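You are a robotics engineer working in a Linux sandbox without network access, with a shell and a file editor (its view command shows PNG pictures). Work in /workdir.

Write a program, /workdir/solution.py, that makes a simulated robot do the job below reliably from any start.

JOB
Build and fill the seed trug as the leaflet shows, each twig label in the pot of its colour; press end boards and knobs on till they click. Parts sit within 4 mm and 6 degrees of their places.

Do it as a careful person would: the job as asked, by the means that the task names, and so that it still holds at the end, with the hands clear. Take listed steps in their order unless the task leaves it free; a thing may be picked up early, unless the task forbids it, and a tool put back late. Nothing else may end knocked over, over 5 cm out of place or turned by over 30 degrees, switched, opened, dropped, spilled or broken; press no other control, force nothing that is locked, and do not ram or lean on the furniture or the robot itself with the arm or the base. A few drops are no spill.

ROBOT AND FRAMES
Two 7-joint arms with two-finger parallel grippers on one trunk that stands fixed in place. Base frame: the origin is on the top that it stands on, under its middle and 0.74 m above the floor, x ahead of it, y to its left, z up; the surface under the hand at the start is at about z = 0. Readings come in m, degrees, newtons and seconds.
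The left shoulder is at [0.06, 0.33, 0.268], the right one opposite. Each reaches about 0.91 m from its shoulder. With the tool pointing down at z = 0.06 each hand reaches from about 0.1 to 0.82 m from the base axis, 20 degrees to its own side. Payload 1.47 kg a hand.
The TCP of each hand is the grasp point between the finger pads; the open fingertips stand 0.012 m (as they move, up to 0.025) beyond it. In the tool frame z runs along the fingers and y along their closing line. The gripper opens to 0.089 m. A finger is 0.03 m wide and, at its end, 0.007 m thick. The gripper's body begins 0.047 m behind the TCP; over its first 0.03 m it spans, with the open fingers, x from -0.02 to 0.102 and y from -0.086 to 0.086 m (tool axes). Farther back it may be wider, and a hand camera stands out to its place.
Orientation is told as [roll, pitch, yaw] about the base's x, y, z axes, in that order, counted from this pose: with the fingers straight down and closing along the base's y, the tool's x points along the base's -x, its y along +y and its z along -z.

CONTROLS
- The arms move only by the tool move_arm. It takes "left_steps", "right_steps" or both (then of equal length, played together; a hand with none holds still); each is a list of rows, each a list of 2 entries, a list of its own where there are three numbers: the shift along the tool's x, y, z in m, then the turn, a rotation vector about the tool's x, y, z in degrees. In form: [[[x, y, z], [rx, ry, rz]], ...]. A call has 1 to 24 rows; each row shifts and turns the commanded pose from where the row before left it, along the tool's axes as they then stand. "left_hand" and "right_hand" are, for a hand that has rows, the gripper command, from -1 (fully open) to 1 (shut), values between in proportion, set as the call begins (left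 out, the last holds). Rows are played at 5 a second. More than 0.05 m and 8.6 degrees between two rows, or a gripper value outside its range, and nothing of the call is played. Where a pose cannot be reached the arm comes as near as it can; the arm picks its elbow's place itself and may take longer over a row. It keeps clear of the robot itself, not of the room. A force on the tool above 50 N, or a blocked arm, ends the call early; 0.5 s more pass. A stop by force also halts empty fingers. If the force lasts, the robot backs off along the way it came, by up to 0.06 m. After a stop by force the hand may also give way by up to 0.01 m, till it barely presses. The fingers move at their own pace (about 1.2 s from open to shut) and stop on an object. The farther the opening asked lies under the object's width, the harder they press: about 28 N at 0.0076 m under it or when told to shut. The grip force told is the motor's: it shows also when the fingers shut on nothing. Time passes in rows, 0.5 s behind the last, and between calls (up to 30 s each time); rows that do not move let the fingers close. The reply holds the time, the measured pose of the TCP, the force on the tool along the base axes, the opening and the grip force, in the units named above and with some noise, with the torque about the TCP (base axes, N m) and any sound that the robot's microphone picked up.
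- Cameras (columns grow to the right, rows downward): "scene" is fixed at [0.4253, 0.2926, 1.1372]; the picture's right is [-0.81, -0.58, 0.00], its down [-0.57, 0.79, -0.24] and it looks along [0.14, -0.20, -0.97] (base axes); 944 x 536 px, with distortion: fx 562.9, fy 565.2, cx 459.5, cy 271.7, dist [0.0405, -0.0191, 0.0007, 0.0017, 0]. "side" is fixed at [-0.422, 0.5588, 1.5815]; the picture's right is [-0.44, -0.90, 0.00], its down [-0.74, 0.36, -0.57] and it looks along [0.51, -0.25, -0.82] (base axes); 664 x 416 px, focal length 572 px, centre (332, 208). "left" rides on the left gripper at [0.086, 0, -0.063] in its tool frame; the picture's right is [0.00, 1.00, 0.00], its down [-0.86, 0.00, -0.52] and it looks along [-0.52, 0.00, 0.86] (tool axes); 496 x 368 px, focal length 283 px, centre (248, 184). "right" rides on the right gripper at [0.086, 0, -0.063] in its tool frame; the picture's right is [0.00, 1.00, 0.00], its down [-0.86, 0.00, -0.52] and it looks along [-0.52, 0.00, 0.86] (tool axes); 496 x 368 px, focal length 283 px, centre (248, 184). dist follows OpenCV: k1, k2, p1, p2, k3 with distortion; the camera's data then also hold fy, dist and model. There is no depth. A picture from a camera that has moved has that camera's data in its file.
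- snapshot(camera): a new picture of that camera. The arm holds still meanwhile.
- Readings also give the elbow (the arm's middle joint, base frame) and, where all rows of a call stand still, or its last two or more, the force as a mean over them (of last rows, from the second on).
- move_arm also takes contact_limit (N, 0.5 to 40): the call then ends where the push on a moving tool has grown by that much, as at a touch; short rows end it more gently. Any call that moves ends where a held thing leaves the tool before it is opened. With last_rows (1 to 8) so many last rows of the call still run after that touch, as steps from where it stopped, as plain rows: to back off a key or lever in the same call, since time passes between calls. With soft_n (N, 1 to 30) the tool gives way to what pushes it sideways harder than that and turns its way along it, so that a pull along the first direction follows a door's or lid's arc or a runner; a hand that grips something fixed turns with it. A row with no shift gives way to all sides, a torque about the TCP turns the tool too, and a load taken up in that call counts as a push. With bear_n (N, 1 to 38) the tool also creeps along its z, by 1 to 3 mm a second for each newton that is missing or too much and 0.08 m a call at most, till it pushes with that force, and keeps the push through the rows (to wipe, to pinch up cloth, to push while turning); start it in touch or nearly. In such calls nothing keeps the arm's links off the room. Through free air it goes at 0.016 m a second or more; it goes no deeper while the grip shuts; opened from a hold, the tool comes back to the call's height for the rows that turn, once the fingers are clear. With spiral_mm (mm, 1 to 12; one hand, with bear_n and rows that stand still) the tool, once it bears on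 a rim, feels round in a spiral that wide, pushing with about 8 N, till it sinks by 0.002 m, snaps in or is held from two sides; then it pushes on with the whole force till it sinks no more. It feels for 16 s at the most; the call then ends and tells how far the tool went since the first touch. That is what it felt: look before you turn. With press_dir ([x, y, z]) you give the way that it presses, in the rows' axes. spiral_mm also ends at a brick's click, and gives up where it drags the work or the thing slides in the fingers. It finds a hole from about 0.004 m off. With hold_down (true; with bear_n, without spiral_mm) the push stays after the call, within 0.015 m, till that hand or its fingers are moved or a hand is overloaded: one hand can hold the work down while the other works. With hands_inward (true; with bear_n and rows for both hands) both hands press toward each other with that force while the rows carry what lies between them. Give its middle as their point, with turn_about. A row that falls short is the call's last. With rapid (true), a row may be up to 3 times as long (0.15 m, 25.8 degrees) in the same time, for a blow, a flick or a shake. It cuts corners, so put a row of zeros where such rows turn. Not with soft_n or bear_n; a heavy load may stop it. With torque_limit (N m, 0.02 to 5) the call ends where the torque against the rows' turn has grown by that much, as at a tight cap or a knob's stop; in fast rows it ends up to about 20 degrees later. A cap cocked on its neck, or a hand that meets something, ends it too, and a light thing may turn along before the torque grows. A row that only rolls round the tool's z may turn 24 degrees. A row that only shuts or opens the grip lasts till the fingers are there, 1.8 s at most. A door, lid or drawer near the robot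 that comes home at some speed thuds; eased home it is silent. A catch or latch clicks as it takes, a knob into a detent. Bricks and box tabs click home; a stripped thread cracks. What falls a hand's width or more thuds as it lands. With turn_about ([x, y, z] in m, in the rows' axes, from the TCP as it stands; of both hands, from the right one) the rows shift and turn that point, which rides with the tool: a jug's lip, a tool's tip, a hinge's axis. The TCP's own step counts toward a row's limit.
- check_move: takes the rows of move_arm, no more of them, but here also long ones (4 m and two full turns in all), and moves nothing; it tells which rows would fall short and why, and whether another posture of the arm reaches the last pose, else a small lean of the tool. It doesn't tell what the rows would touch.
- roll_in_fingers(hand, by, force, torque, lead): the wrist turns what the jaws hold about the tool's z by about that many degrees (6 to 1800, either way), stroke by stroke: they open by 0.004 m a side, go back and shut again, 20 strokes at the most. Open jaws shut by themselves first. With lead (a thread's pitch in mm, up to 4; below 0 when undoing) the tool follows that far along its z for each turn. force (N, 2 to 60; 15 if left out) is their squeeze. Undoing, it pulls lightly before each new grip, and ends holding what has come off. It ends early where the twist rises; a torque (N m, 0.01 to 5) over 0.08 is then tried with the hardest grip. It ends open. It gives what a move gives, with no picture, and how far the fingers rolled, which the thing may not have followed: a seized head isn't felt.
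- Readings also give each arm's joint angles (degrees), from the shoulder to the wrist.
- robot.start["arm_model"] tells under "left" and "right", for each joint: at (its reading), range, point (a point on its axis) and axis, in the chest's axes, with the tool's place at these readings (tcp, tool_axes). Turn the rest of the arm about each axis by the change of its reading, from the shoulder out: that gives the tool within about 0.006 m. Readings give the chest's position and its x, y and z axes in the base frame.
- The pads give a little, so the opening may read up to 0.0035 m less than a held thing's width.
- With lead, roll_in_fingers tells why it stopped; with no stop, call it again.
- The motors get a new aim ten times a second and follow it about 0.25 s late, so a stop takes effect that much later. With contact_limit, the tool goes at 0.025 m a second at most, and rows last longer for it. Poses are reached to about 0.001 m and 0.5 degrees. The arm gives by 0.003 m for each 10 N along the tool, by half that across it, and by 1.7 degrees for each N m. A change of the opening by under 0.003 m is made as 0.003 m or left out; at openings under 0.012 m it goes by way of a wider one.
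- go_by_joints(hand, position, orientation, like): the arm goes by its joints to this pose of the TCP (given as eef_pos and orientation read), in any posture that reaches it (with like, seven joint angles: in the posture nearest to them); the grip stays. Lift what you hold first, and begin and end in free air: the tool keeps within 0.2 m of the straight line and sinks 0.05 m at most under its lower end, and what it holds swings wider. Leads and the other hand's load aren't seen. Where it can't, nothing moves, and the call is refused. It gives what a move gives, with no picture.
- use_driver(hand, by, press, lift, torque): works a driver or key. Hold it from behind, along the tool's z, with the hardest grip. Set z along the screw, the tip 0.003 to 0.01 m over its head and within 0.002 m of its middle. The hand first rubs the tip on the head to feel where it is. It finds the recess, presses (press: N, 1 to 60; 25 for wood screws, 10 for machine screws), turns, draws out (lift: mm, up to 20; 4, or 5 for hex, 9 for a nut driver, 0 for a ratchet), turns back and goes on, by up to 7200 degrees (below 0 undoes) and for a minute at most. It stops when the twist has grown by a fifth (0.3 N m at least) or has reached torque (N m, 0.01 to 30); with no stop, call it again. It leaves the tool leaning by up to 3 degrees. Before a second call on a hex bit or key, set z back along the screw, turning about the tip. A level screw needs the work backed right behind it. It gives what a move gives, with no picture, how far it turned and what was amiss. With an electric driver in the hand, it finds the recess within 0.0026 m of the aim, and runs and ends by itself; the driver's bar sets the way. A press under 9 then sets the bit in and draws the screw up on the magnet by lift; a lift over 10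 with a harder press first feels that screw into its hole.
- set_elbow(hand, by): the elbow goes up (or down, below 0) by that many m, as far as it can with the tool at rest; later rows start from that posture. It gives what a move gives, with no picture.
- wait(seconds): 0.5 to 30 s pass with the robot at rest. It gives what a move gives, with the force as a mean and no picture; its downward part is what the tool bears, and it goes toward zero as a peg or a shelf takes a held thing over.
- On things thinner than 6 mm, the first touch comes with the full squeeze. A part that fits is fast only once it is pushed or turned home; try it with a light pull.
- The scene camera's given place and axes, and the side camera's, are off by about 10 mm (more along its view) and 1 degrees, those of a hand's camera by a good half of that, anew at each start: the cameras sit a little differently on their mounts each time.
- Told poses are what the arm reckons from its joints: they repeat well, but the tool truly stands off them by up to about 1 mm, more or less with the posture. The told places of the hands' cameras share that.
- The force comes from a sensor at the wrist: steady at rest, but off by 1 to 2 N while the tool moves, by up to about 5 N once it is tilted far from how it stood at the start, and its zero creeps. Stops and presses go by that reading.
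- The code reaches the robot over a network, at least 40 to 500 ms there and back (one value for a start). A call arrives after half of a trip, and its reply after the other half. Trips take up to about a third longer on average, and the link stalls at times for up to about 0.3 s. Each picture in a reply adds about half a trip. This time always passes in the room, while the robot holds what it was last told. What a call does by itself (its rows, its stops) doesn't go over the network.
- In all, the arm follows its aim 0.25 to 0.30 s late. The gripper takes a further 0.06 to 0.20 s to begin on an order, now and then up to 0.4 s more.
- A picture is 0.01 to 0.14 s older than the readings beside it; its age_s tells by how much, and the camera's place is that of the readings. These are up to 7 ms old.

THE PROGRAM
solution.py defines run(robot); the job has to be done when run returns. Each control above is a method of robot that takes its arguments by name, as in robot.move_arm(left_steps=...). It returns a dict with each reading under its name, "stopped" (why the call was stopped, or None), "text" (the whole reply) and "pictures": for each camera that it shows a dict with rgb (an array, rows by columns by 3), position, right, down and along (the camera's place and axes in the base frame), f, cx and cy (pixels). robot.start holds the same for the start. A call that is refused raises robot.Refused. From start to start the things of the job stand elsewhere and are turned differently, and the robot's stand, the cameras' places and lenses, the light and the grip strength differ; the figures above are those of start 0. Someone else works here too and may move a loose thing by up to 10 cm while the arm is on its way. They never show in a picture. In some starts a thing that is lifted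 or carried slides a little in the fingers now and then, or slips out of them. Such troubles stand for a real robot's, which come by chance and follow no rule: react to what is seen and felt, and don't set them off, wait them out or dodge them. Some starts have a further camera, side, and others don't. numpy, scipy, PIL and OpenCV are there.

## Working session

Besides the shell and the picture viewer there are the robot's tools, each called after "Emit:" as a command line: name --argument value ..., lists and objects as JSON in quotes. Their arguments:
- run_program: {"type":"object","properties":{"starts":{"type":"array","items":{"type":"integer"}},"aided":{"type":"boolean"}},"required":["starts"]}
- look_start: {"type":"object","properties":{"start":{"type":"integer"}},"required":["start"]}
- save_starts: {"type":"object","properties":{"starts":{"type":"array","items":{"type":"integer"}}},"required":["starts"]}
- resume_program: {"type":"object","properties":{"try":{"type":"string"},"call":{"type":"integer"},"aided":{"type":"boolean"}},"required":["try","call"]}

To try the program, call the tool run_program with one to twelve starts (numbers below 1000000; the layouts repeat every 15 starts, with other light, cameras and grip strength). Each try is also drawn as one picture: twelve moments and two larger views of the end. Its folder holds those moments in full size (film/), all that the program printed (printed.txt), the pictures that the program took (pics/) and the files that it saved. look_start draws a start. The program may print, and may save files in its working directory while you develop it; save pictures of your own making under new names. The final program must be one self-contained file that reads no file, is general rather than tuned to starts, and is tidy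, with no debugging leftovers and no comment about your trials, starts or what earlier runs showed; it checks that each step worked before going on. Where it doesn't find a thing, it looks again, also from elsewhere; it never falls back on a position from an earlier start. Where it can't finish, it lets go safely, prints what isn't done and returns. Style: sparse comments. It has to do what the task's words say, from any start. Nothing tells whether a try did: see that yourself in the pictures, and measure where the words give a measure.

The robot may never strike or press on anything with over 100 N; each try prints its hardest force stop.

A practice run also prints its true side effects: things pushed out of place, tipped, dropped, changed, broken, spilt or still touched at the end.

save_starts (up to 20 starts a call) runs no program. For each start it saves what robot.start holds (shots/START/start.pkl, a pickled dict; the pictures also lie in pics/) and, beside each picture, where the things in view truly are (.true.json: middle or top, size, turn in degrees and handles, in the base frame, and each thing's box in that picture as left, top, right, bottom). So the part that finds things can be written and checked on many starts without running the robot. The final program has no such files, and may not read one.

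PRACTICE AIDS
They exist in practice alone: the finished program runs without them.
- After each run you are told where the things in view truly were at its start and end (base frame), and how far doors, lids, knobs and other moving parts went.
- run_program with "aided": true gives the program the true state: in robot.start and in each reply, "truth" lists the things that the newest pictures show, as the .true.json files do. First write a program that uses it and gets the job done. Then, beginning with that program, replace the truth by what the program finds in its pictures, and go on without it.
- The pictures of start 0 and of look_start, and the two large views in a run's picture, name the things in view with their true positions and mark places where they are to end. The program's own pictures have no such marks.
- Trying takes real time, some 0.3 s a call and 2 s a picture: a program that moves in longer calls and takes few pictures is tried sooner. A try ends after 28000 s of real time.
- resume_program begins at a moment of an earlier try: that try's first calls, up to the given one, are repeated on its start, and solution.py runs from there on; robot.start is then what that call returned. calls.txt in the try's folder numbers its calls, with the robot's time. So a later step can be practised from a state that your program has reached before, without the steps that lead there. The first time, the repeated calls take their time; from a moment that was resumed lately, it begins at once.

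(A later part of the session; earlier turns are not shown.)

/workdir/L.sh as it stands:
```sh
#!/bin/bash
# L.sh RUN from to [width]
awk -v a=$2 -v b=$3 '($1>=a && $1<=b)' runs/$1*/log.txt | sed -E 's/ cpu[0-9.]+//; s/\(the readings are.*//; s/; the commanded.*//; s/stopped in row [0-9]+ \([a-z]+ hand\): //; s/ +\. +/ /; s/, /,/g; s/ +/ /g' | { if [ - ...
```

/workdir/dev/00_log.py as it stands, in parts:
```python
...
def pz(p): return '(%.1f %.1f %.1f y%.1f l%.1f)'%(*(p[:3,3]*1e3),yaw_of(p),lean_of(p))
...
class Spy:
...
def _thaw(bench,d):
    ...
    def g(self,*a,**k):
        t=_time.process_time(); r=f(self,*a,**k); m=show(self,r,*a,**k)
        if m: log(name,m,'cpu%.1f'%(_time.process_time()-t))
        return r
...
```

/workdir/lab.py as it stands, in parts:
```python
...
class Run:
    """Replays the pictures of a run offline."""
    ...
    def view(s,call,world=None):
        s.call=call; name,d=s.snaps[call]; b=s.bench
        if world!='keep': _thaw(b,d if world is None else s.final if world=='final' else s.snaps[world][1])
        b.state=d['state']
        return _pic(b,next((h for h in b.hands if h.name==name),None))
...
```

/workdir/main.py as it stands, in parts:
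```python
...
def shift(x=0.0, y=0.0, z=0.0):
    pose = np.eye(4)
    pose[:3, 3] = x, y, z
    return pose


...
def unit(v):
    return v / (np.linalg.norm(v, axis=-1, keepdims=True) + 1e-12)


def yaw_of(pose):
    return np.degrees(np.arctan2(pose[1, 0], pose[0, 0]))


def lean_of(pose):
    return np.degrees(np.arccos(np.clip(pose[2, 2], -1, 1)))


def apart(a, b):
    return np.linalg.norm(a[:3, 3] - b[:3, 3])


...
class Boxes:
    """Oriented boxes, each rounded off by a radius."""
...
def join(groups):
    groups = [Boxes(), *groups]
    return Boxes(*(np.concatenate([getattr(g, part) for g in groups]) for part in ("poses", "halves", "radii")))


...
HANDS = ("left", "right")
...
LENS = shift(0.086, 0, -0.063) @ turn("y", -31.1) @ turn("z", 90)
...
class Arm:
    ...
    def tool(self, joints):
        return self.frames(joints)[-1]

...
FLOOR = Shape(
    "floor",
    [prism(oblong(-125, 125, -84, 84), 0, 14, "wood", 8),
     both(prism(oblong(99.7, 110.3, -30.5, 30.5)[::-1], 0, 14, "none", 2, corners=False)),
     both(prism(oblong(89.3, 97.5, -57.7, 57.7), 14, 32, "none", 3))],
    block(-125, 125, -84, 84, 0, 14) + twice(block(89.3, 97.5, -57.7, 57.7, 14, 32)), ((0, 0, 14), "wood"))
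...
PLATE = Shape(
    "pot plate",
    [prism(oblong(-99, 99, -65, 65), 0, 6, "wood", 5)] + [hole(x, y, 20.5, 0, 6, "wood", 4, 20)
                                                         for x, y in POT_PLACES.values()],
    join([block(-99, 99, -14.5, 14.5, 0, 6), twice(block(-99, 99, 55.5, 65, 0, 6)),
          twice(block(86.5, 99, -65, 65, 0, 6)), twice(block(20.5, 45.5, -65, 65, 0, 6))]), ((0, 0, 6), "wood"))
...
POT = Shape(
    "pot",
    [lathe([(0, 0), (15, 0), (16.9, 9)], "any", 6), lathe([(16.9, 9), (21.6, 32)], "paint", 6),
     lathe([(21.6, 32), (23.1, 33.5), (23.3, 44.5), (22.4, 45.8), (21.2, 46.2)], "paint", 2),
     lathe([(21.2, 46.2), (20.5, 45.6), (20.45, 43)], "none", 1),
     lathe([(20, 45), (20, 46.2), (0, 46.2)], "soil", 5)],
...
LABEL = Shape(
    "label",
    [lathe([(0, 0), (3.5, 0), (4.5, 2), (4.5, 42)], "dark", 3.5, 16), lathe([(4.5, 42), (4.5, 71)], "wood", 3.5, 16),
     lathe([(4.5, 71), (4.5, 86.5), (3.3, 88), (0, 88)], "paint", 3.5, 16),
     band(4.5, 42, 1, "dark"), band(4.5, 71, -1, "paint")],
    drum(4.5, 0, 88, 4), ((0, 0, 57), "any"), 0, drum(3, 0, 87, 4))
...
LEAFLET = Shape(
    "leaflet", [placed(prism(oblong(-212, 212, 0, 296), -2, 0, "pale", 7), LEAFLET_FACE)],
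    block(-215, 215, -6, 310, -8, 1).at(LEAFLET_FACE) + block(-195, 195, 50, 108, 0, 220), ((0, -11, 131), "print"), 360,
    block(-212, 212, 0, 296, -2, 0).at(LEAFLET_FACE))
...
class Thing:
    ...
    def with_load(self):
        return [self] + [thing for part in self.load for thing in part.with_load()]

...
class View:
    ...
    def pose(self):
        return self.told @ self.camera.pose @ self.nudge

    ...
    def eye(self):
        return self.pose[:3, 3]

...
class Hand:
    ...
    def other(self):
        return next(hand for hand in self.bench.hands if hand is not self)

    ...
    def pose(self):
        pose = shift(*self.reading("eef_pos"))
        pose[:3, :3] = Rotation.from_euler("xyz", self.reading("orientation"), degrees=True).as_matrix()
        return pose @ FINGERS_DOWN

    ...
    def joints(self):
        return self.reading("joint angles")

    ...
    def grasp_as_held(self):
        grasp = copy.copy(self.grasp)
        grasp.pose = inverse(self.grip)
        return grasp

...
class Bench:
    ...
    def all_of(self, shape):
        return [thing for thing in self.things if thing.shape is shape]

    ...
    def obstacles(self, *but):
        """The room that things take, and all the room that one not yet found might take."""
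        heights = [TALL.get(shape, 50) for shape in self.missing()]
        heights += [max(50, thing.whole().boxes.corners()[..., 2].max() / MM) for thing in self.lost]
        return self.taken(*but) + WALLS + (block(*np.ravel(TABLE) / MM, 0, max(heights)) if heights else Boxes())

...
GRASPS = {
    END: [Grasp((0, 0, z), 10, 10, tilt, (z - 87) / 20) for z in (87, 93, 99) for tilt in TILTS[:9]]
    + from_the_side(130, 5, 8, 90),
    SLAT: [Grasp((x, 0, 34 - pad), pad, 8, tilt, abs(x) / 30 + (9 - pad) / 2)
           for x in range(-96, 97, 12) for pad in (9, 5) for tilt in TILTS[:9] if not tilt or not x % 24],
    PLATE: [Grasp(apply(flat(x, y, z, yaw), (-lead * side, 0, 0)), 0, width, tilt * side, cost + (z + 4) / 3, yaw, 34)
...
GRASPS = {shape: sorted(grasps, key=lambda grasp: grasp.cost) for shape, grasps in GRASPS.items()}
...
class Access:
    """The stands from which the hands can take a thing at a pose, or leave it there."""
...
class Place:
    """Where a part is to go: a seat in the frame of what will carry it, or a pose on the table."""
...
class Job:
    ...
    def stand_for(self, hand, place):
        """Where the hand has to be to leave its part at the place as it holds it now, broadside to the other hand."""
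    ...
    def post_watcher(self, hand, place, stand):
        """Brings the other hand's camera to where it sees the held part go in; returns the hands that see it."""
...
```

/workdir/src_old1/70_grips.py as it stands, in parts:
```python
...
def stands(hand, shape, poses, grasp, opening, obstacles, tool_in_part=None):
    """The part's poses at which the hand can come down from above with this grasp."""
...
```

```bash
cd /workdir && tail -8 runs/030_start53/log.txt | cut -c1-150; grep -E "plan_for|stopover" runs/030_start53/log.txt | head; cat > e2.py <<'E'
from lab import *
import lab
w=lambda *a:sys.stdout.write(' '.join(map(str,a))+'\n')
r=Run('030_start53'); v=r.view(r.calls[-1]); b=r.bench; t=b.all_of(PLATE)[0]; w(pz(t.pose),[ (str(x),pz(x.pose)) for x in b.things if apart(x.pose,t.pose)<.33 and not x.carrier])
for name,obs in (('all',b.obstacles(t)),('no leaflet',b.obstacles(t,*b.all_of(LEAFLET))),('no trug',b.obstacles(t,*b.all_of(FLOOR)[0].with_load())),('none',Boxes())):
    A=Access(t,t.pose,obs,True)
    for h in b.hands:
        o=[(round(g.cost+s.cost,1),round(lean_of(s.tool)),(g.pose[:3,3]*1e3).round().tolist(),s.joints.round().tolist()) for g in GRASPS[PLATE] for s in A.stands(h,g)]
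        w(name,h.name,len(o),sorted(o)[:2])
E
python3 e2.py
```

```text
144 FITS slat True [0.2 0.0 0.7 | -0.8 0.0 0.1]
145   . go_b l 0  t375 [525.7, 510.2, 211.0] F [0.0, 0.1, 0.3] w16.8 q [-20, 10, -1, 106, 0, 68, 12] miss1 
146   . go_b l 0  t378 [223.2, 698.2, 276.3] F [0.0, 0.4, -0.1] w16.8 q [-62, -6, -3, 114, 0, 82, 0] miss4 
147   . go_b r 0  t380 [589.3, -37.8, 381.4] F [0.3, 0.2, 0.6] w88.8 q [14, 15, 3, 82, 35, 74, 100] miss1 
148   . go_b r 0  t383 [544.7, -471.4, 340.3] F [-0.1, 0.0, 0.0] w88.8 q [-23, 4, -1, 95, 18, 81, 50] miss3 
149   . go_b r 0  t385 [224.4, -697.1, 316.0] F [0.8, 0.7, -0.1] w88.8 q [-60, -7, -6, 108, 0, 88, 1] miss6 
150   . go_b r 0  t387 [223.4, -698.6, 277.1] F [0.1, 0.8, 0.0] w88.8 q [-59, -6, -6, 114, -1, 82, 0] miss7 
151 PIC scene
 31 plan_for end board right tilt 30 cost 2.1 (589.3 -158.1 18.0 y1.7 l0.1)  cpu1.9
 59 plan_for end board right tilt 0 cost 0.4 (588.6 -103.8 17.9 y1.7 l0.1)  cpu0.1
 90 plan_for slat left tilt 0 cost 1.5 (260.7 -97.1 12.0 y7.7 l0.0)  cpu0.9
119 plan_for slat left tilt 0 cost 1.6 (252.6 -44.8 12.1 y7.6 l0.0)  cpu0.4
(854.9 -8.5 8.9 y151.5 l0.1) [('floor', '(589.8 24.2 0.0 y179.9 l0.1)'), ('pot plate', '(854.9 -8.5 8.9 y151.5 l0.1)'), ('end rack', '(588.3 -130.7 -0.2 y1.8 l0.0)'), ('handle', '(825.2 -150.0 -0.1 y175.8 l0.0)'), ('red pot', '(865.6 176.6 0.2 y-5.0 l0.0)')]
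all left 0 []
all right 0 []
no leaflet left 0 []
no leaflet right 5 [(np.float64(5.1), 150, [-33.0, -42.0, 22.0], [15.0, 77.0, 7.0, 36.0, 20.0, 47.0, 123.0]), (np.float64(5.1), 150, [33.0, 42.0, 22.0], [15.0, 77.0, 7.0, 36.0, 20.0, 47.0, -57.0])]
no trug left 5 [(np.float64(3.7), 160, [74.0, 0.0, 22.0], [22.0, 70.0, 1.0, 47.0, 2.0, 44.0, -8.0]), (np.float64(4.5), 150, [73.0, 0.0, 22.0], [21.0, 63.0, 2.0, 65.0, 4.0, 22.0, -11.0])]
no trug right 0 []
none left 5 [(np.float64(3.7), 160, [74.0, 0.0, 22.0], [22.0, 70.0, 1.0, 47.0, 2.0, 44.0, -8.0]), (np.float64(4.5), 150, [73.0, 0.0, 22.0], [21.0, 63.0, 2.0, 65.0, 4.0, 22.0, -11.0])]
none right 6 [(np.float64(5.1), 150, [-33.0, -42.0, 22.0], [15.0, 77.0, 7.0, 36.0, 20.0, 47.0, 123.0]), (np.float64(5.1), 150, [33.0, 42.0, 22.0], [15.0, 77.0, 7.0, 36.0, 20.0, 47.0, -57.0])]
```

```bash
cd /workdir && n=$(grep -m1 "plan_for red label" runs/030_start51/log.txt | cut -d' ' -f1); ./L.sh 030_start51 $((n+7)) $((n+75)) 150 | grep -vE "find_again|go_b"
```

```text
369 PIC right
370 move r 14 conta=3 t774 [215.1,32.1,98.4] F [0.4,-0.8,0.1] w24.3 
371 move r 1 right=1 t776 [215.0,32.0,98.3] F [0.4,-0.7,0.3] w9.1 
372 move r 11 t779 [215.0,31.8,169.3] F [0.1,-0.4,-0.1] w9.1 
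373 PIC right
373 HELD red label slide [-0.3 -0.0 -4.1 | 0.0 0.1 -0.0] sup [[0.72,46.0]]
378 move l 1 left_=-1 t789 [223.7,697.9,276.2] F [-0.2,0.5,0.5] w88.9 
381 PIC left
382 PIC right
382 HELD red label slide [3.1 0.3 -3.7 | -0.1 -2.3 -0.0] sup [[0.71,56.0],[0.74,50.0]] carrier [-0.5 -0.5 0.0 | -0.0 0.0 0.0] [[0.71,31.0],[0.94,17.0]
383 move r 11 conta=6 t800 [555.9,98.3,159.7] F [0.0,-0.4,0.1] w9.1 
384 PIC left
385 PIC right
385 HELD red label slide [0.9 0.0 -1.2 | -0.1 4.2 -0.0] sup [[0.79,58.0],[0.81,47.0]] carrier [-0.1 -0.2 0.0 | 0.0 0.0 -0.0] [[0.69,29.0],[1.0,15.0]]
386 move r 6 t804 [555.7,98.4,186.3] F [-0.2,-0.5,0.0] w9.1 
389 PIC left
390 PIC right
390 HELD red label slide [2.2 0.2 -2.1 | -0.0 3.1 -0.0] sup [[0.85,53.0],[0.67,52.0]] carrier [-0.2 -0.1 0.0 | 0.0 0.0 -0.1] [[0.67,36.0],[0.85,13.0]]
391 move r 11 conta=6 t811 [557.0,97.7,161.5] F [-0.1,-0.8,0.0] w9.1 
392 PIC left
393 PIC right
393 HELD red label slide [-0.2 0.1 -0.7 | 0.1 6.1 -0.0] sup [[0.76,55.0],[0.87,47.0]] carrier [-0.3 -0.4 0.1 | 0.0 -0.0 -0.0] [[0.91,34.0],[0.92,12.0]
394 move r 6 conta=6 t814 [558.8,100.2,162.5] F [-0.3,-0.8,-0.3] w9.1 
395 PIC left
396 PIC right
396 HELD red label slide [-0.8 -0.1 -0.5 | 0.1 7.7 -0.0] sup [[0.86,56.0],[0.78,45.0]] carrier [-0.4 -0.6 0.0 | 0.0 -0.0 0.1] [[0.91,35.0],[0.67,9.0]]
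397 move r 5 conta=6 t817 [561.1,100.3,162.8] F [0.2,-0.6,-0.1] w9.1 
398 PIC left
399 PIC right
399 HELD red label slide [-0.4 0.0 -0.6 | 0.1 7.9 -0.0] sup [[0.84,56.0],[0.65,43.0]] carrier [0.0 0.1 0.1 | 0.0 -0.0 0.0] [[0.91,35.0],[0.9,10.0]]
400 move r 5 conta=6 t820 [559.6,100.4,163.5] F [-0.1,-0.6,0.0] w9.1 
401 move r 15 conta=5 t823 [560.1,101.1,148.9] F [0.5,-0.6,0.7] w9.1 TOUCH
402 move r 8 bear_=9 soft_=1.5 t826 [561.0,101.9,147.2] F [0.7,0.0,8.4] w9.1 
403 move r 19 conta=5 t827 [562.6,102.8,146.9] F [0.6,-0.6,0.9] w9.1 TOUCH
404 move r 8 bear_=9 spira=3 t840 [564.0,100.8,140.4] F [-0.1,-0.9,1.6] w8.7 the right tool went since the first touch: [0.0009,-0.0027,-0.0062] | it 
405 move r 15 conta=5 t842 [564.7,101.1,139.3] F [0.1,-0.4,0.2] w8.7 TOUCH
406 move r 9 t844 [564.0,101.1,165.7] F [0.1,-0.6,-0.2] w8.7 
407 PIC left
408 PIC right
408 HELD red label slide [0.2 -0.2 -1.4 | 0.1 5.9 0.0] sup [[0.57,56.0],[0.4,43.0]] carrier [0.5 0.5 -0.0 | -0.0 0.0 -0.0] [[0.37,35.0],[0.22,9.0]]
409 move r 6 conta=6 t847 [558.7,99.1,162.4] F [0.0,-0.8,-0.3] w8.7 
410 PIC left
411 PIC right
411 HELD red label slide [3.4 -0.3 -1.0 | 0.2 1.4 -0.0] sup [[0.59,54.0],[0.59,49.0]] carrier [0.2 0.7 -0.0 | 0.0 0.0 -0.0] [[0.5,34.0],[0.44,9.0]]
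412 move r 8 conta=6 t851 [555.9,97.3,162.5] F [0.2,-0.8,-0.1] w8.7 
413 PIC left
414 PIC right
414 HELD red label slide [4.1 -0.2 2.9 | 0.1 -1.4 0.0] sup [[0.62,55.0],[0.48,52.0]] carrier [-0.3 -0.1 -0.0 | 0.0 -0.0 0.0] [[0.53,34.0],[0.5,14.0]]
415 move r 6 conta=6 t854 [555.2,96.6,166.4] F [0.2,-0.9,-0.2] w8.7 
416 PIC left
417 PIC right
417 HELD red label slide [3.5 0.0 -0.5 | 0.0 -0.5 -0.0] sup [[0.63,54.0],[0.56,52.0]] carrier [-0.1 0.4 -0.0 | 0.0 0.0 -0.0] [[0.53,34.0],[0.22,18.0]]
418 move r 5 conta=6 t857 [556.2,96.8,162.6] F [0.1,-0.7,-0.1] w8.7 
419 move r 14 conta=5 t860 [556.6,97.5,142.7] F [-0.8,-1.5,2.9] w8.7 
420 move r 14 conta=5 t862 [556.7,96.7,141.8] F [0.2,-1.0,0.2] w8.7 TOUCH
421 move r 8 bear_=9 soft_=1.5 t864 [557.5,97.2,140.3] F [0.9,-0.6,8.3] w8.7 
422 move r 15 conta=5 t866 [559.1,98.1,138.7] F [0.1,-1.2,1.0] w8.7 TOUCH
423 move r 8 bear_=9 spira=3 t872 [564.3,101.7,131.9] F [-0.2,-1.0,0.1] w8.7 the right tool went since the first touch: [0.0041,0.0027,-0.0061] | it s
424 move r 11 conta=5 t873 [565.4,102.6,130.9] F [0.0,-0.9,0.3] w8.7 TOUCH
425 move r 11 t876 [564.4,101.8,165.2] F [0.0,-1.0,0.1] w8.7 
426 PIC left
427 PIC right
427 HELD red label slide [6.9 -0.2 -3.3 | 0.1 -9.0 -0.0] sup [[0.64,53.0],[0.48,44.0]] carrier [0.4 0.2 -0.0 | 0.0 -0.0 0.0] [[0.47,34.0],[0.31,13.0]]
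428 move r 6 t880 [564.6,101.6,189.8] F [0.2,-0.9,-0.3] w8.7 
435 PIC left
436 PIC right
436 HELD red label slide [11.2 0.0 -5.6 | -0.1 -12.6 -0.0] sup [[0.41,58.0],[0.32,44.0]] carrier [0.2 -0.4 -0.0 | -0.0 0.0 0.1] [[0.59,17.0],[0.05,20.
437 move r 12 conta=6 t906 [550.1,93.2,154.8] F [0.0,-1.0,-0.1] w8.7 
```

```bash
cd /workdir && cat t_y.py; python3 t_y.py 030_start51,red_label,381,382,384,385,395,396,398,399,413,414,426,427 2>&1 | tail -3
```

```text
"""t_y.py RUN,what,call,call.. zoom on a named thing"""
from lab import *
ims=[]
for a in sys.argv[1:]:
    name,what,*cs=a.split(','); r=Run(name)
    for c in cs:
        c,_,w=c.partition(':'); c=int(c); v=r.view(c,int(w) if w else None); b=r.bench; t=[t for t in b.things if str(t)==what.replace('_',' ')][0]
        p=v.project(apply(t.pose,t.shape.edges['point'])); m=(p.min(0)+p.max(0))/2; R=int(os.environ.get('R',75)); m=m.clip(R,v.size-R)
        S=165/R
        im=cv2.resize((255*(v.rgb/255)**.7).astype(np.uint8),None,fx=S,fy=S,interpolation=cv2.INTER_CUBIC)
        e,o=v.visible_edges(t,solids(b.things,t))
        for u in (v.project(e['point'])+.5)*S-.5: cv2.circle(im,(int(round(u[0])),int(round(u[1]))),1,(255,0,255),-1)
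        ims.append(im[int((m[1]-R)*S):int((m[1]-R)*S)+330,int((m[0]-R)*S):int((m[0]-R)*S)+330]); print(c,np.round(support([v],[t],b.things),2),end=' ')
sheet(ims,'v/a.png',cols=4)
381 [ 0.69 55.  ] 382 [ 0.63 46.  ] 384 [ 0.73 56.  ] 385 [ 0.74 50.  ] 395 [ 0.8 56. ] 396 [ 0.8 46. ] 398 [ 0.86 57.  ] 399 [ 0.66 44.  ] 413 [ 0.48 52.  ] 414 [ 0.46 52.  ] 426 [ 0.31 55.  ] 427 [ 0.19 43.  ] 
```

View /workdir/v/a.png

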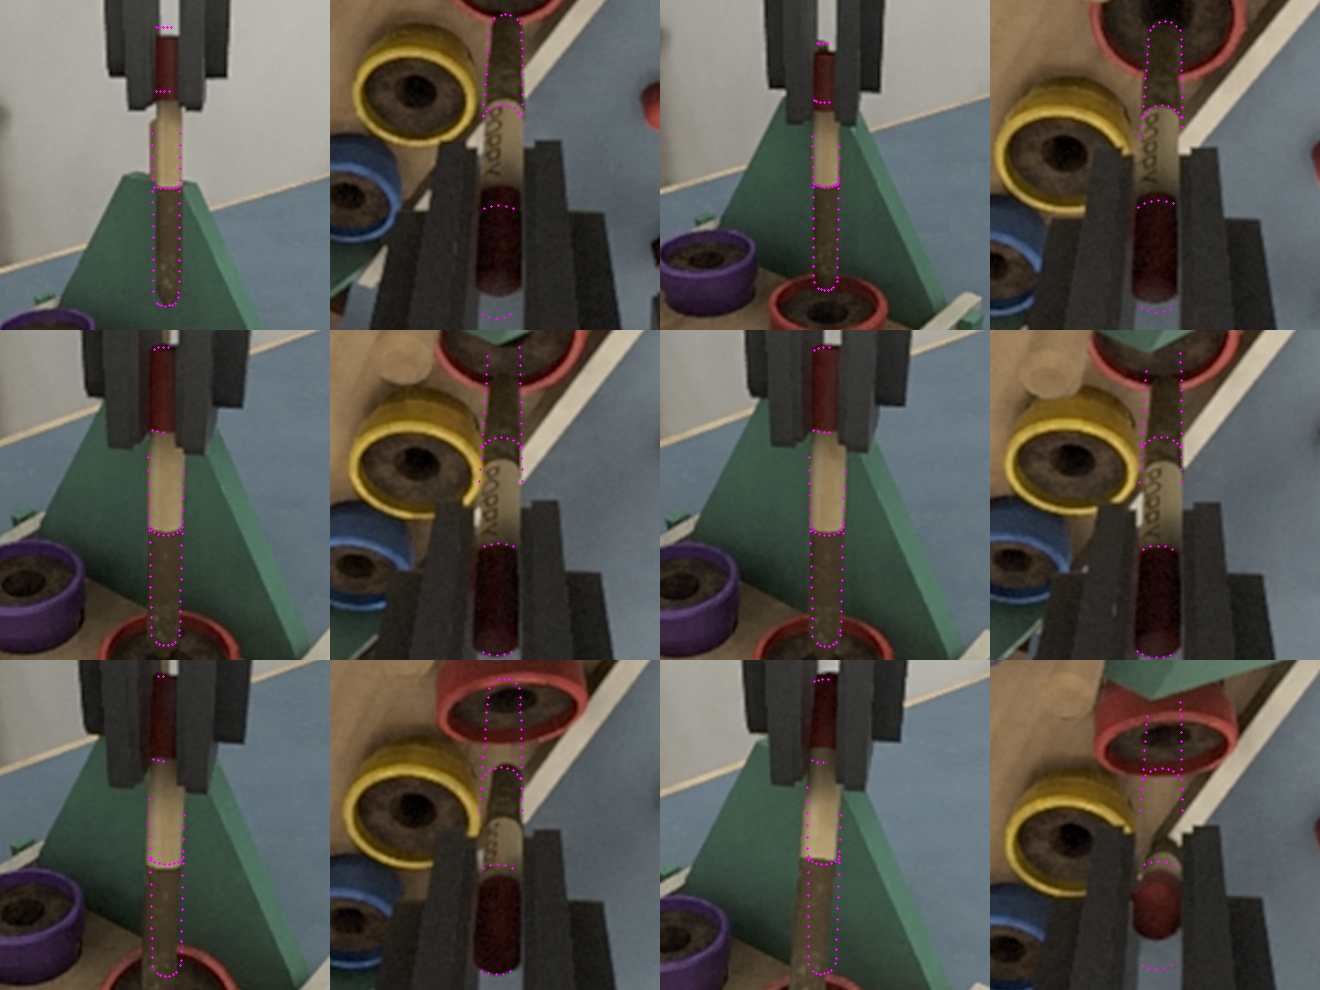

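```bash
cd /workdir && Q=1 ./L.sh 030_start51 374 381 170; cat > e2.py <<'E'
from lab import *
import lab
w=lambda *a:sys.stdout.write(' '.join(map(str,a))+'\n')
r=Run('030_start51'); v=r.view(381); b=r.bench; L,R=b.hands
j=Job.__new__(Job); j.bench=b; t=R.held; pot=[p for p in b.all_of(POT) if p.colour=='red'][0]; place=Place(LABEL,pot,shift(z=.012),'red')
w('tool y',R.pose[:3,1].round(2),'eye',v.eye.round(3),pz(R.pose))
st=j.stand_for(R,place); w(pz(st.tool),st.cost)
A=Access(t,place.pose,b.obstacles(t))
w([(round(yaw_of(s.tool)),round(s.cost,1)) for s in A.stands(R,R.grasp_as_held())])
b.go_to_look=lambda V:[w(round(s,3),(h.arm.tool(q)[0]@LENS)[:3,3].round(2),q.round()) for s,h,q in V] and None
j.post_watcher(R,place,st)
E
python3 e2.py; cat > t_w.py <<'E'
"""how broadside the watcher was at each put"""
from lab import *
import lab
w=lambda *a:sys.stdout.write(' '.join(map(str,a))+'\n')
for d in sorted(glob.glob(f'runs/{sys.argv[1]}_*')):
    r=Run(os.path.basename(d)); b=r.bench; o={}
    for c in r.calls:
        name,s=r.snaps[c]
        if s['held'] and name in HANDS and name not in s['held']:
            lab._thaw(b,s); b.state=s['state']; h=next(h for h in b.hands if h.held); e=(h.other.pose@LENS)[:3,3]
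            o.setdefault((h.held.shape.name[:3],h.held.colour[:1],round(h.held.pose[0,3]*20),round(h.held.pose[1,3]*20)),abs(unit(e-h.held.pose[:3,3])@h.pose[:3,1]))
    w(d[5:],' '.join(f'{k[0]}{k[1]}:{x:.1f}' for k,x in o.items() if x<.45))
E
python3 t_w.py 030
```

```text
374 go_b l 0 t782 [223.1,699.2,277.1] F [-0.1,0.5,0.6] w55.1 q [-62,-6,-4,114,0,82,0] miss4 
375 go_b r 0 t783 [214.5,31.6,258.9] F [0.3,-0.8,0.1] w9.1 q [60,-16,6,128,2,68,6] miss0 
376 go_b r 0 t786 [558.1,98.8,276.0] F [-0.1,-0.5,-0.1] w9.1 q [42,43,-3,47,2,90,0] miss3 
377 go_b r 0 t787 [558.1,99.4,187.1] F [0.0,-0.7,0.2] w9.1 q [40,41,1,66,-1,74,1] miss1 
378 move l 1 left_=-1 t789 [223.7,697.9,276.2] F [-0.2,0.5,0.5] w88.9 q [-62,-6,-4,114,0,82,0] 
379 go_b l 0 t794 [304.1,127.2,346.4] F [5.3,-0.2,0.5] w88.9 q [78,-3,6,135,-63,120,138] miss15 
380 go_b l 0 t796 [458.9,-0.3,106.6] F [5.4,-0.9,0.5] w88.9 q [76,53,-10,94,-66,99,147] miss1 
381 PIC left
tool y [ 0.64 -0.77  0.01] eye [ 0.414 -0.047  0.191] (557.7 99.3 186.3 y40.0 l179.7)
(558.0 99.5 116.3 y40.2 l179.9) 0.0
[(-24, np.float64(1.7)), (-8, np.float64(0.0)), (8, np.float64(0.0)), (24, np.float64(0.0)), (40, np.float64(0.0)), (56, np.float64(0.0)), (72, np.float64(0.0)), (88, np.float64(0.0)), (104, np.float64(0.0)), (120, np.float64(1.1)), (160, np.float64(0.3)), (176, np.float64(0.1)), (-168, np.float64(0.3)), (-116, np.float64(0.3)), (-100, np.float64(0.1)), (-84, np.float64(0.6)), (-68, np.float64(0.0)), (-52, np.float64(2.9))]
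0.317 [ 0.41 -0.05  0.19] [ 75.  53.  -9.  94. -66.  99. 147.]
0.219 [0.23 0.01 0.24] [ 65. -20.   5. 142. -53.  65. -69.]
0.206 [0.5  0.3  0.19] [ -1.  -0.  -0. 130.  61.  55.  65.]
0.193 [0.5  0.3  0.19] [ -26.   37.    6.  125.   83.   91. -162.]
0.191 [0.26 0.02 0.31] [ 88.   2.  -0. 144. -74.  88. 147.]
030_start45 labg:0.4
030_start46 
030_start47 potb:0.4 potw:0.3 kno:0.4
030_start48 potb:0.4 laby:0.3 labb:0.3 kno:0.4 kno:0.4
030_start50 
030_start51 labr:0.1 labw:0.3 labg:0.3 kno:0.3
030_start53 
030_start55 poty:0.4 labg:0.3 kno:0.4 kno:0.4
030_start56 labg:0.4
030_start57 potb:0.4 labw:0.3 labg:0.4 kno:0.3 kno:0.4
```

```bash
cd /workdir && cp -r src src_old2 && sed -n 80,140p dev/00_log.py; cat dev/exp.py; cat mkresume.py; tail -n +60 runs/030_start50/log.txt | grep -E "bears_out slat True|SAY" | head -3
```

```text
_pic=Bench.picture
def _picture(self,hand=None):
    v=_pic(self,hand); v.call=Spy.calls; v.name=hand.name if hand else 'scene'
    _SNAPS[Spy.calls]=(v.name,_freeze(self)); log('PIC',v.name); return v
Bench.picture=_picture
def _wrap(cls,name,show):
    f=getattr(cls,name)
    def g(self,*a,**k):
        t=_time.process_time(); r=f(self,*a,**k); m=show(self,r,*a,**k)
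        if m: log(name,m,'cpu%.1f'%(_time.process_time()-t))
        return r
    setattr(cls,name,g)
_wrap(Bench,'find_again',lambda s,r,t,*a,**k:f'{t} {r} {pz(t.pose)}')
_wrap(Bench,'take_stock',lambda s,r,*v:s.missing() and 'missing '+str([m.name for m in s.missing()]))
_wrap(Bench,'calibrate',lambda s,r,v:f'{bool(r)} '+' '.join(dz(np.eye(4),c.pose) for c in [h.camera for h in s.hands]+[s.scene])+' nudges '+' '.join(dz(np.eye(4),x.nudge) for x in r or []))
_wrap(Hand,'route',lambda s,r,g,t:t and r is None and 'NONE')
_wrap(Hand,'explore',lambda s,r,*a:f'{r and len(r)}')
def dump(bench):
    flush(); _pickle.dump(_TRUTH,open('truth.pkl','wb')); _pickle.dump((_SNAPS,_freeze(bench)),open('snaps.pkl','wb'))
    print('real %.0f s cpu %.0f s'%(_time.time()-_T0,_time.process_time()))
_wrap(Bench,'adjust',lambda s,r,v:' '.join(dz(np.eye(4),c.pose) for c in [h.camera for h in s.hands]+[s.scene])+' sup '+' '.join('%.2f'%support([x],s.things,s.things)[0] for x in v))
_wrap(Bench,'make_sure_of',lambda s,r,sh:f'{sh.name} {pz(s.all_of(sh)[0].pose)}')
_sh=Job.sight_held
def _sh2(s,hand,eyes=None,carrier=None):
    f=carrier.pose if carrier else None;v=_sh(s,hand,eyes,carrier);T=s.bench.things
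    log('HELD',hand.held,'slide',dz(np.eye(4),hand.grip@hand.grasp.pose),'sup',[np.round(support([x],[hand.held],T),2).tolist() for x in v],*(['carrier',dz(f,carrier.pose),[np.round(support([x],carrier.with_load(),T),2).tolist() for x in v]] if carrier else []));return v
Job.sight_held=_sh2
_wrap(Job,'plan_for',lambda s,r,t,p:f'{r[0].thing} {r[0].hand.name} tilt {180-lean_of(r[0].grasp.pose):.0f} cost {r[0].cost:.1f} {pz(r[0].thing.pose)} '+('' if r[1] is p else 'VIA '+pz(r[1].pose)))
_wrap(Job,'post_watcher',lambda s,r,*a:len(r)<2 and 'NOWATCH')
_wrap(Job,'insert',lambda s,r,h,p,e:'LEFT '+dz(s.tool_for(h,p),h.pose))
_wrap(Bench,'spot',lambda s,r,t,*a:f'{t} '+' '.join('%.2f %s'%(x[0],pz(x[1])) for x in r[:3]))
_wrap(Bench,'bears_out',lambda s,r,t,v:f'{t} {r} {pz(t.pose)}')
_fits=Place.fits
def _fits2(s,t):
    r=_fits(s,t)
    if apart(s.pose,t.pose)<.03: log('FITS',t,r,dz(nearest_turn(s.pose,t.shape,t.pose),t.pose))
    return r
Place.fits=_fits2
_print=print
def _say(*a):
    log('SAY',*a)
    if a!=_say.last: _print(Spy.calls,*a)
    _say.last=a
_say.last=None
_run=run; _Job=Job; _J=[]
def Job(r):
    _J.append(_Job(r)); return _J[0]
_wrap(_Job,'prepare',lambda s,r:_pickle.dump(_freeze(s.bench),open('world.pkl','wb')))
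_wrap(_Job,'inspect',lambda s,r:'done')
def run(robot):
    try:
        _run(Spy(robot)); _J[0].bench.picture(); verdict()
    except Exception: print(_tb.format_exc()[-700:])
    dump(_J[0].bench)
"""mkresume.py RUN logcall(a picture) -> dev/resume.py ; prints the call for resume_program"""
import sys,glob,pickle,base64,zlib,re
d=glob.glob(f'/workdir/runs/{sys.argv[1]}*')[0]; c=int(sys.argv[2]); snaps,_=pickle.load(open(d+'/snaps.pkl','rb'))
c=max(k for k in snaps if k<=c); F=snaps[c][1]; ST0=pickle.load(open('/workdir/shots/0/start.pkl','rb'))
F['state']['arm_model']=ST0['arm_model']
ref=sum(1 for l in open(d+'/log.txt') if 'REFUSED' in l and int(l.split()[0])<=c)
open('/workdir/dev/resume.py','w').write('''
import base64 as _b64, zlib as _zl
_F=_pickle.loads(_zl.decompress(_b64.b64decode(%r)))
_B0=Bench.__init__
def _B1(s,r):
    r.start=dict(_F['state']); _B0(s,r); _thaw(s,_F); s.survey=lambda:None
    for h in s.hands: h.way_out=None
Bench.__init__=_B1
_prep=_Job.prepare
def _prep2(s):
    _prep(s)
    for st in s.steps:
        t=[t for t in s.bench.all_of(st.shape) if st.fits(t) and t.colour==st.colour and t.carrier]
        if t: st.thing,st.loose=t[0],False
    s.fetch_early=lambda:None
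_Job.prepare=_prep2
'''%base64.b64encode(zlib.compress(pickle.dumps(F))).decode())
L=[l for l in open(d+'/log.txt') if l.split() and l.split()[0].isdigit()]; allref=sum('REFUSED' in l for l in L)
off=len(open(d+'/calls.txt').read().strip().split('\n'))-(int(L[-1].split()[0])-allref)
print(d.split('/')[-1],'call',c-ref+off,'log',c,'off',off)
205 bears_out slat True (1048.7 114.8 3.0 y90.0 l11.7) cpu0.2
```

```bash
cd /workdir && ls && wc -l src/*.py
```

```text
L.sh
__pycache__
brief.sh
build.sh
cache
dev
e.py
e2.py
ed.py
fitlib.py
lab.py
layouts.py
m_col.py
m_end.py
m_end2.py
m_fix.py
m_floor.py
m_link.py
m_link2.py
m_link3.py
m_link4.py
m_rest.py
main.py
mkresume.py
pics
runs
shots
sims.sh
solution.py
src
src_old1
src_old2
start0
t_b.py
t_b2.py
t_c.py
t_cal.py
t_e.py
t_find.py
t_h.py
t_k.py
t_k2.py
t_k3.py
t_k4.py
t_l.py
t_l2.py
t_l3.py
t_map.py
t_n.py
t_o.py
t_o2.py
t_plan.py
t_r.py
t_rt.py
t_s.py
t_shape.py
t_sim.py
t_slide.py
t_surf.py
t_v.py
t_w.py
t_x.py
t_x2.py
t_x3.py
t_y.py
t_z.py
tools.py
v
worlds
x_base.py
   184 src/10_geometry.py
   128 src/20_arm.py
   240 src/30_shapes.py
   324 src/40_sight.py
   389 src/50_hand.py
   364 src/60_bench.py
   127 src/70_grips.py
   432 src/80_job.py
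  2188 total
```

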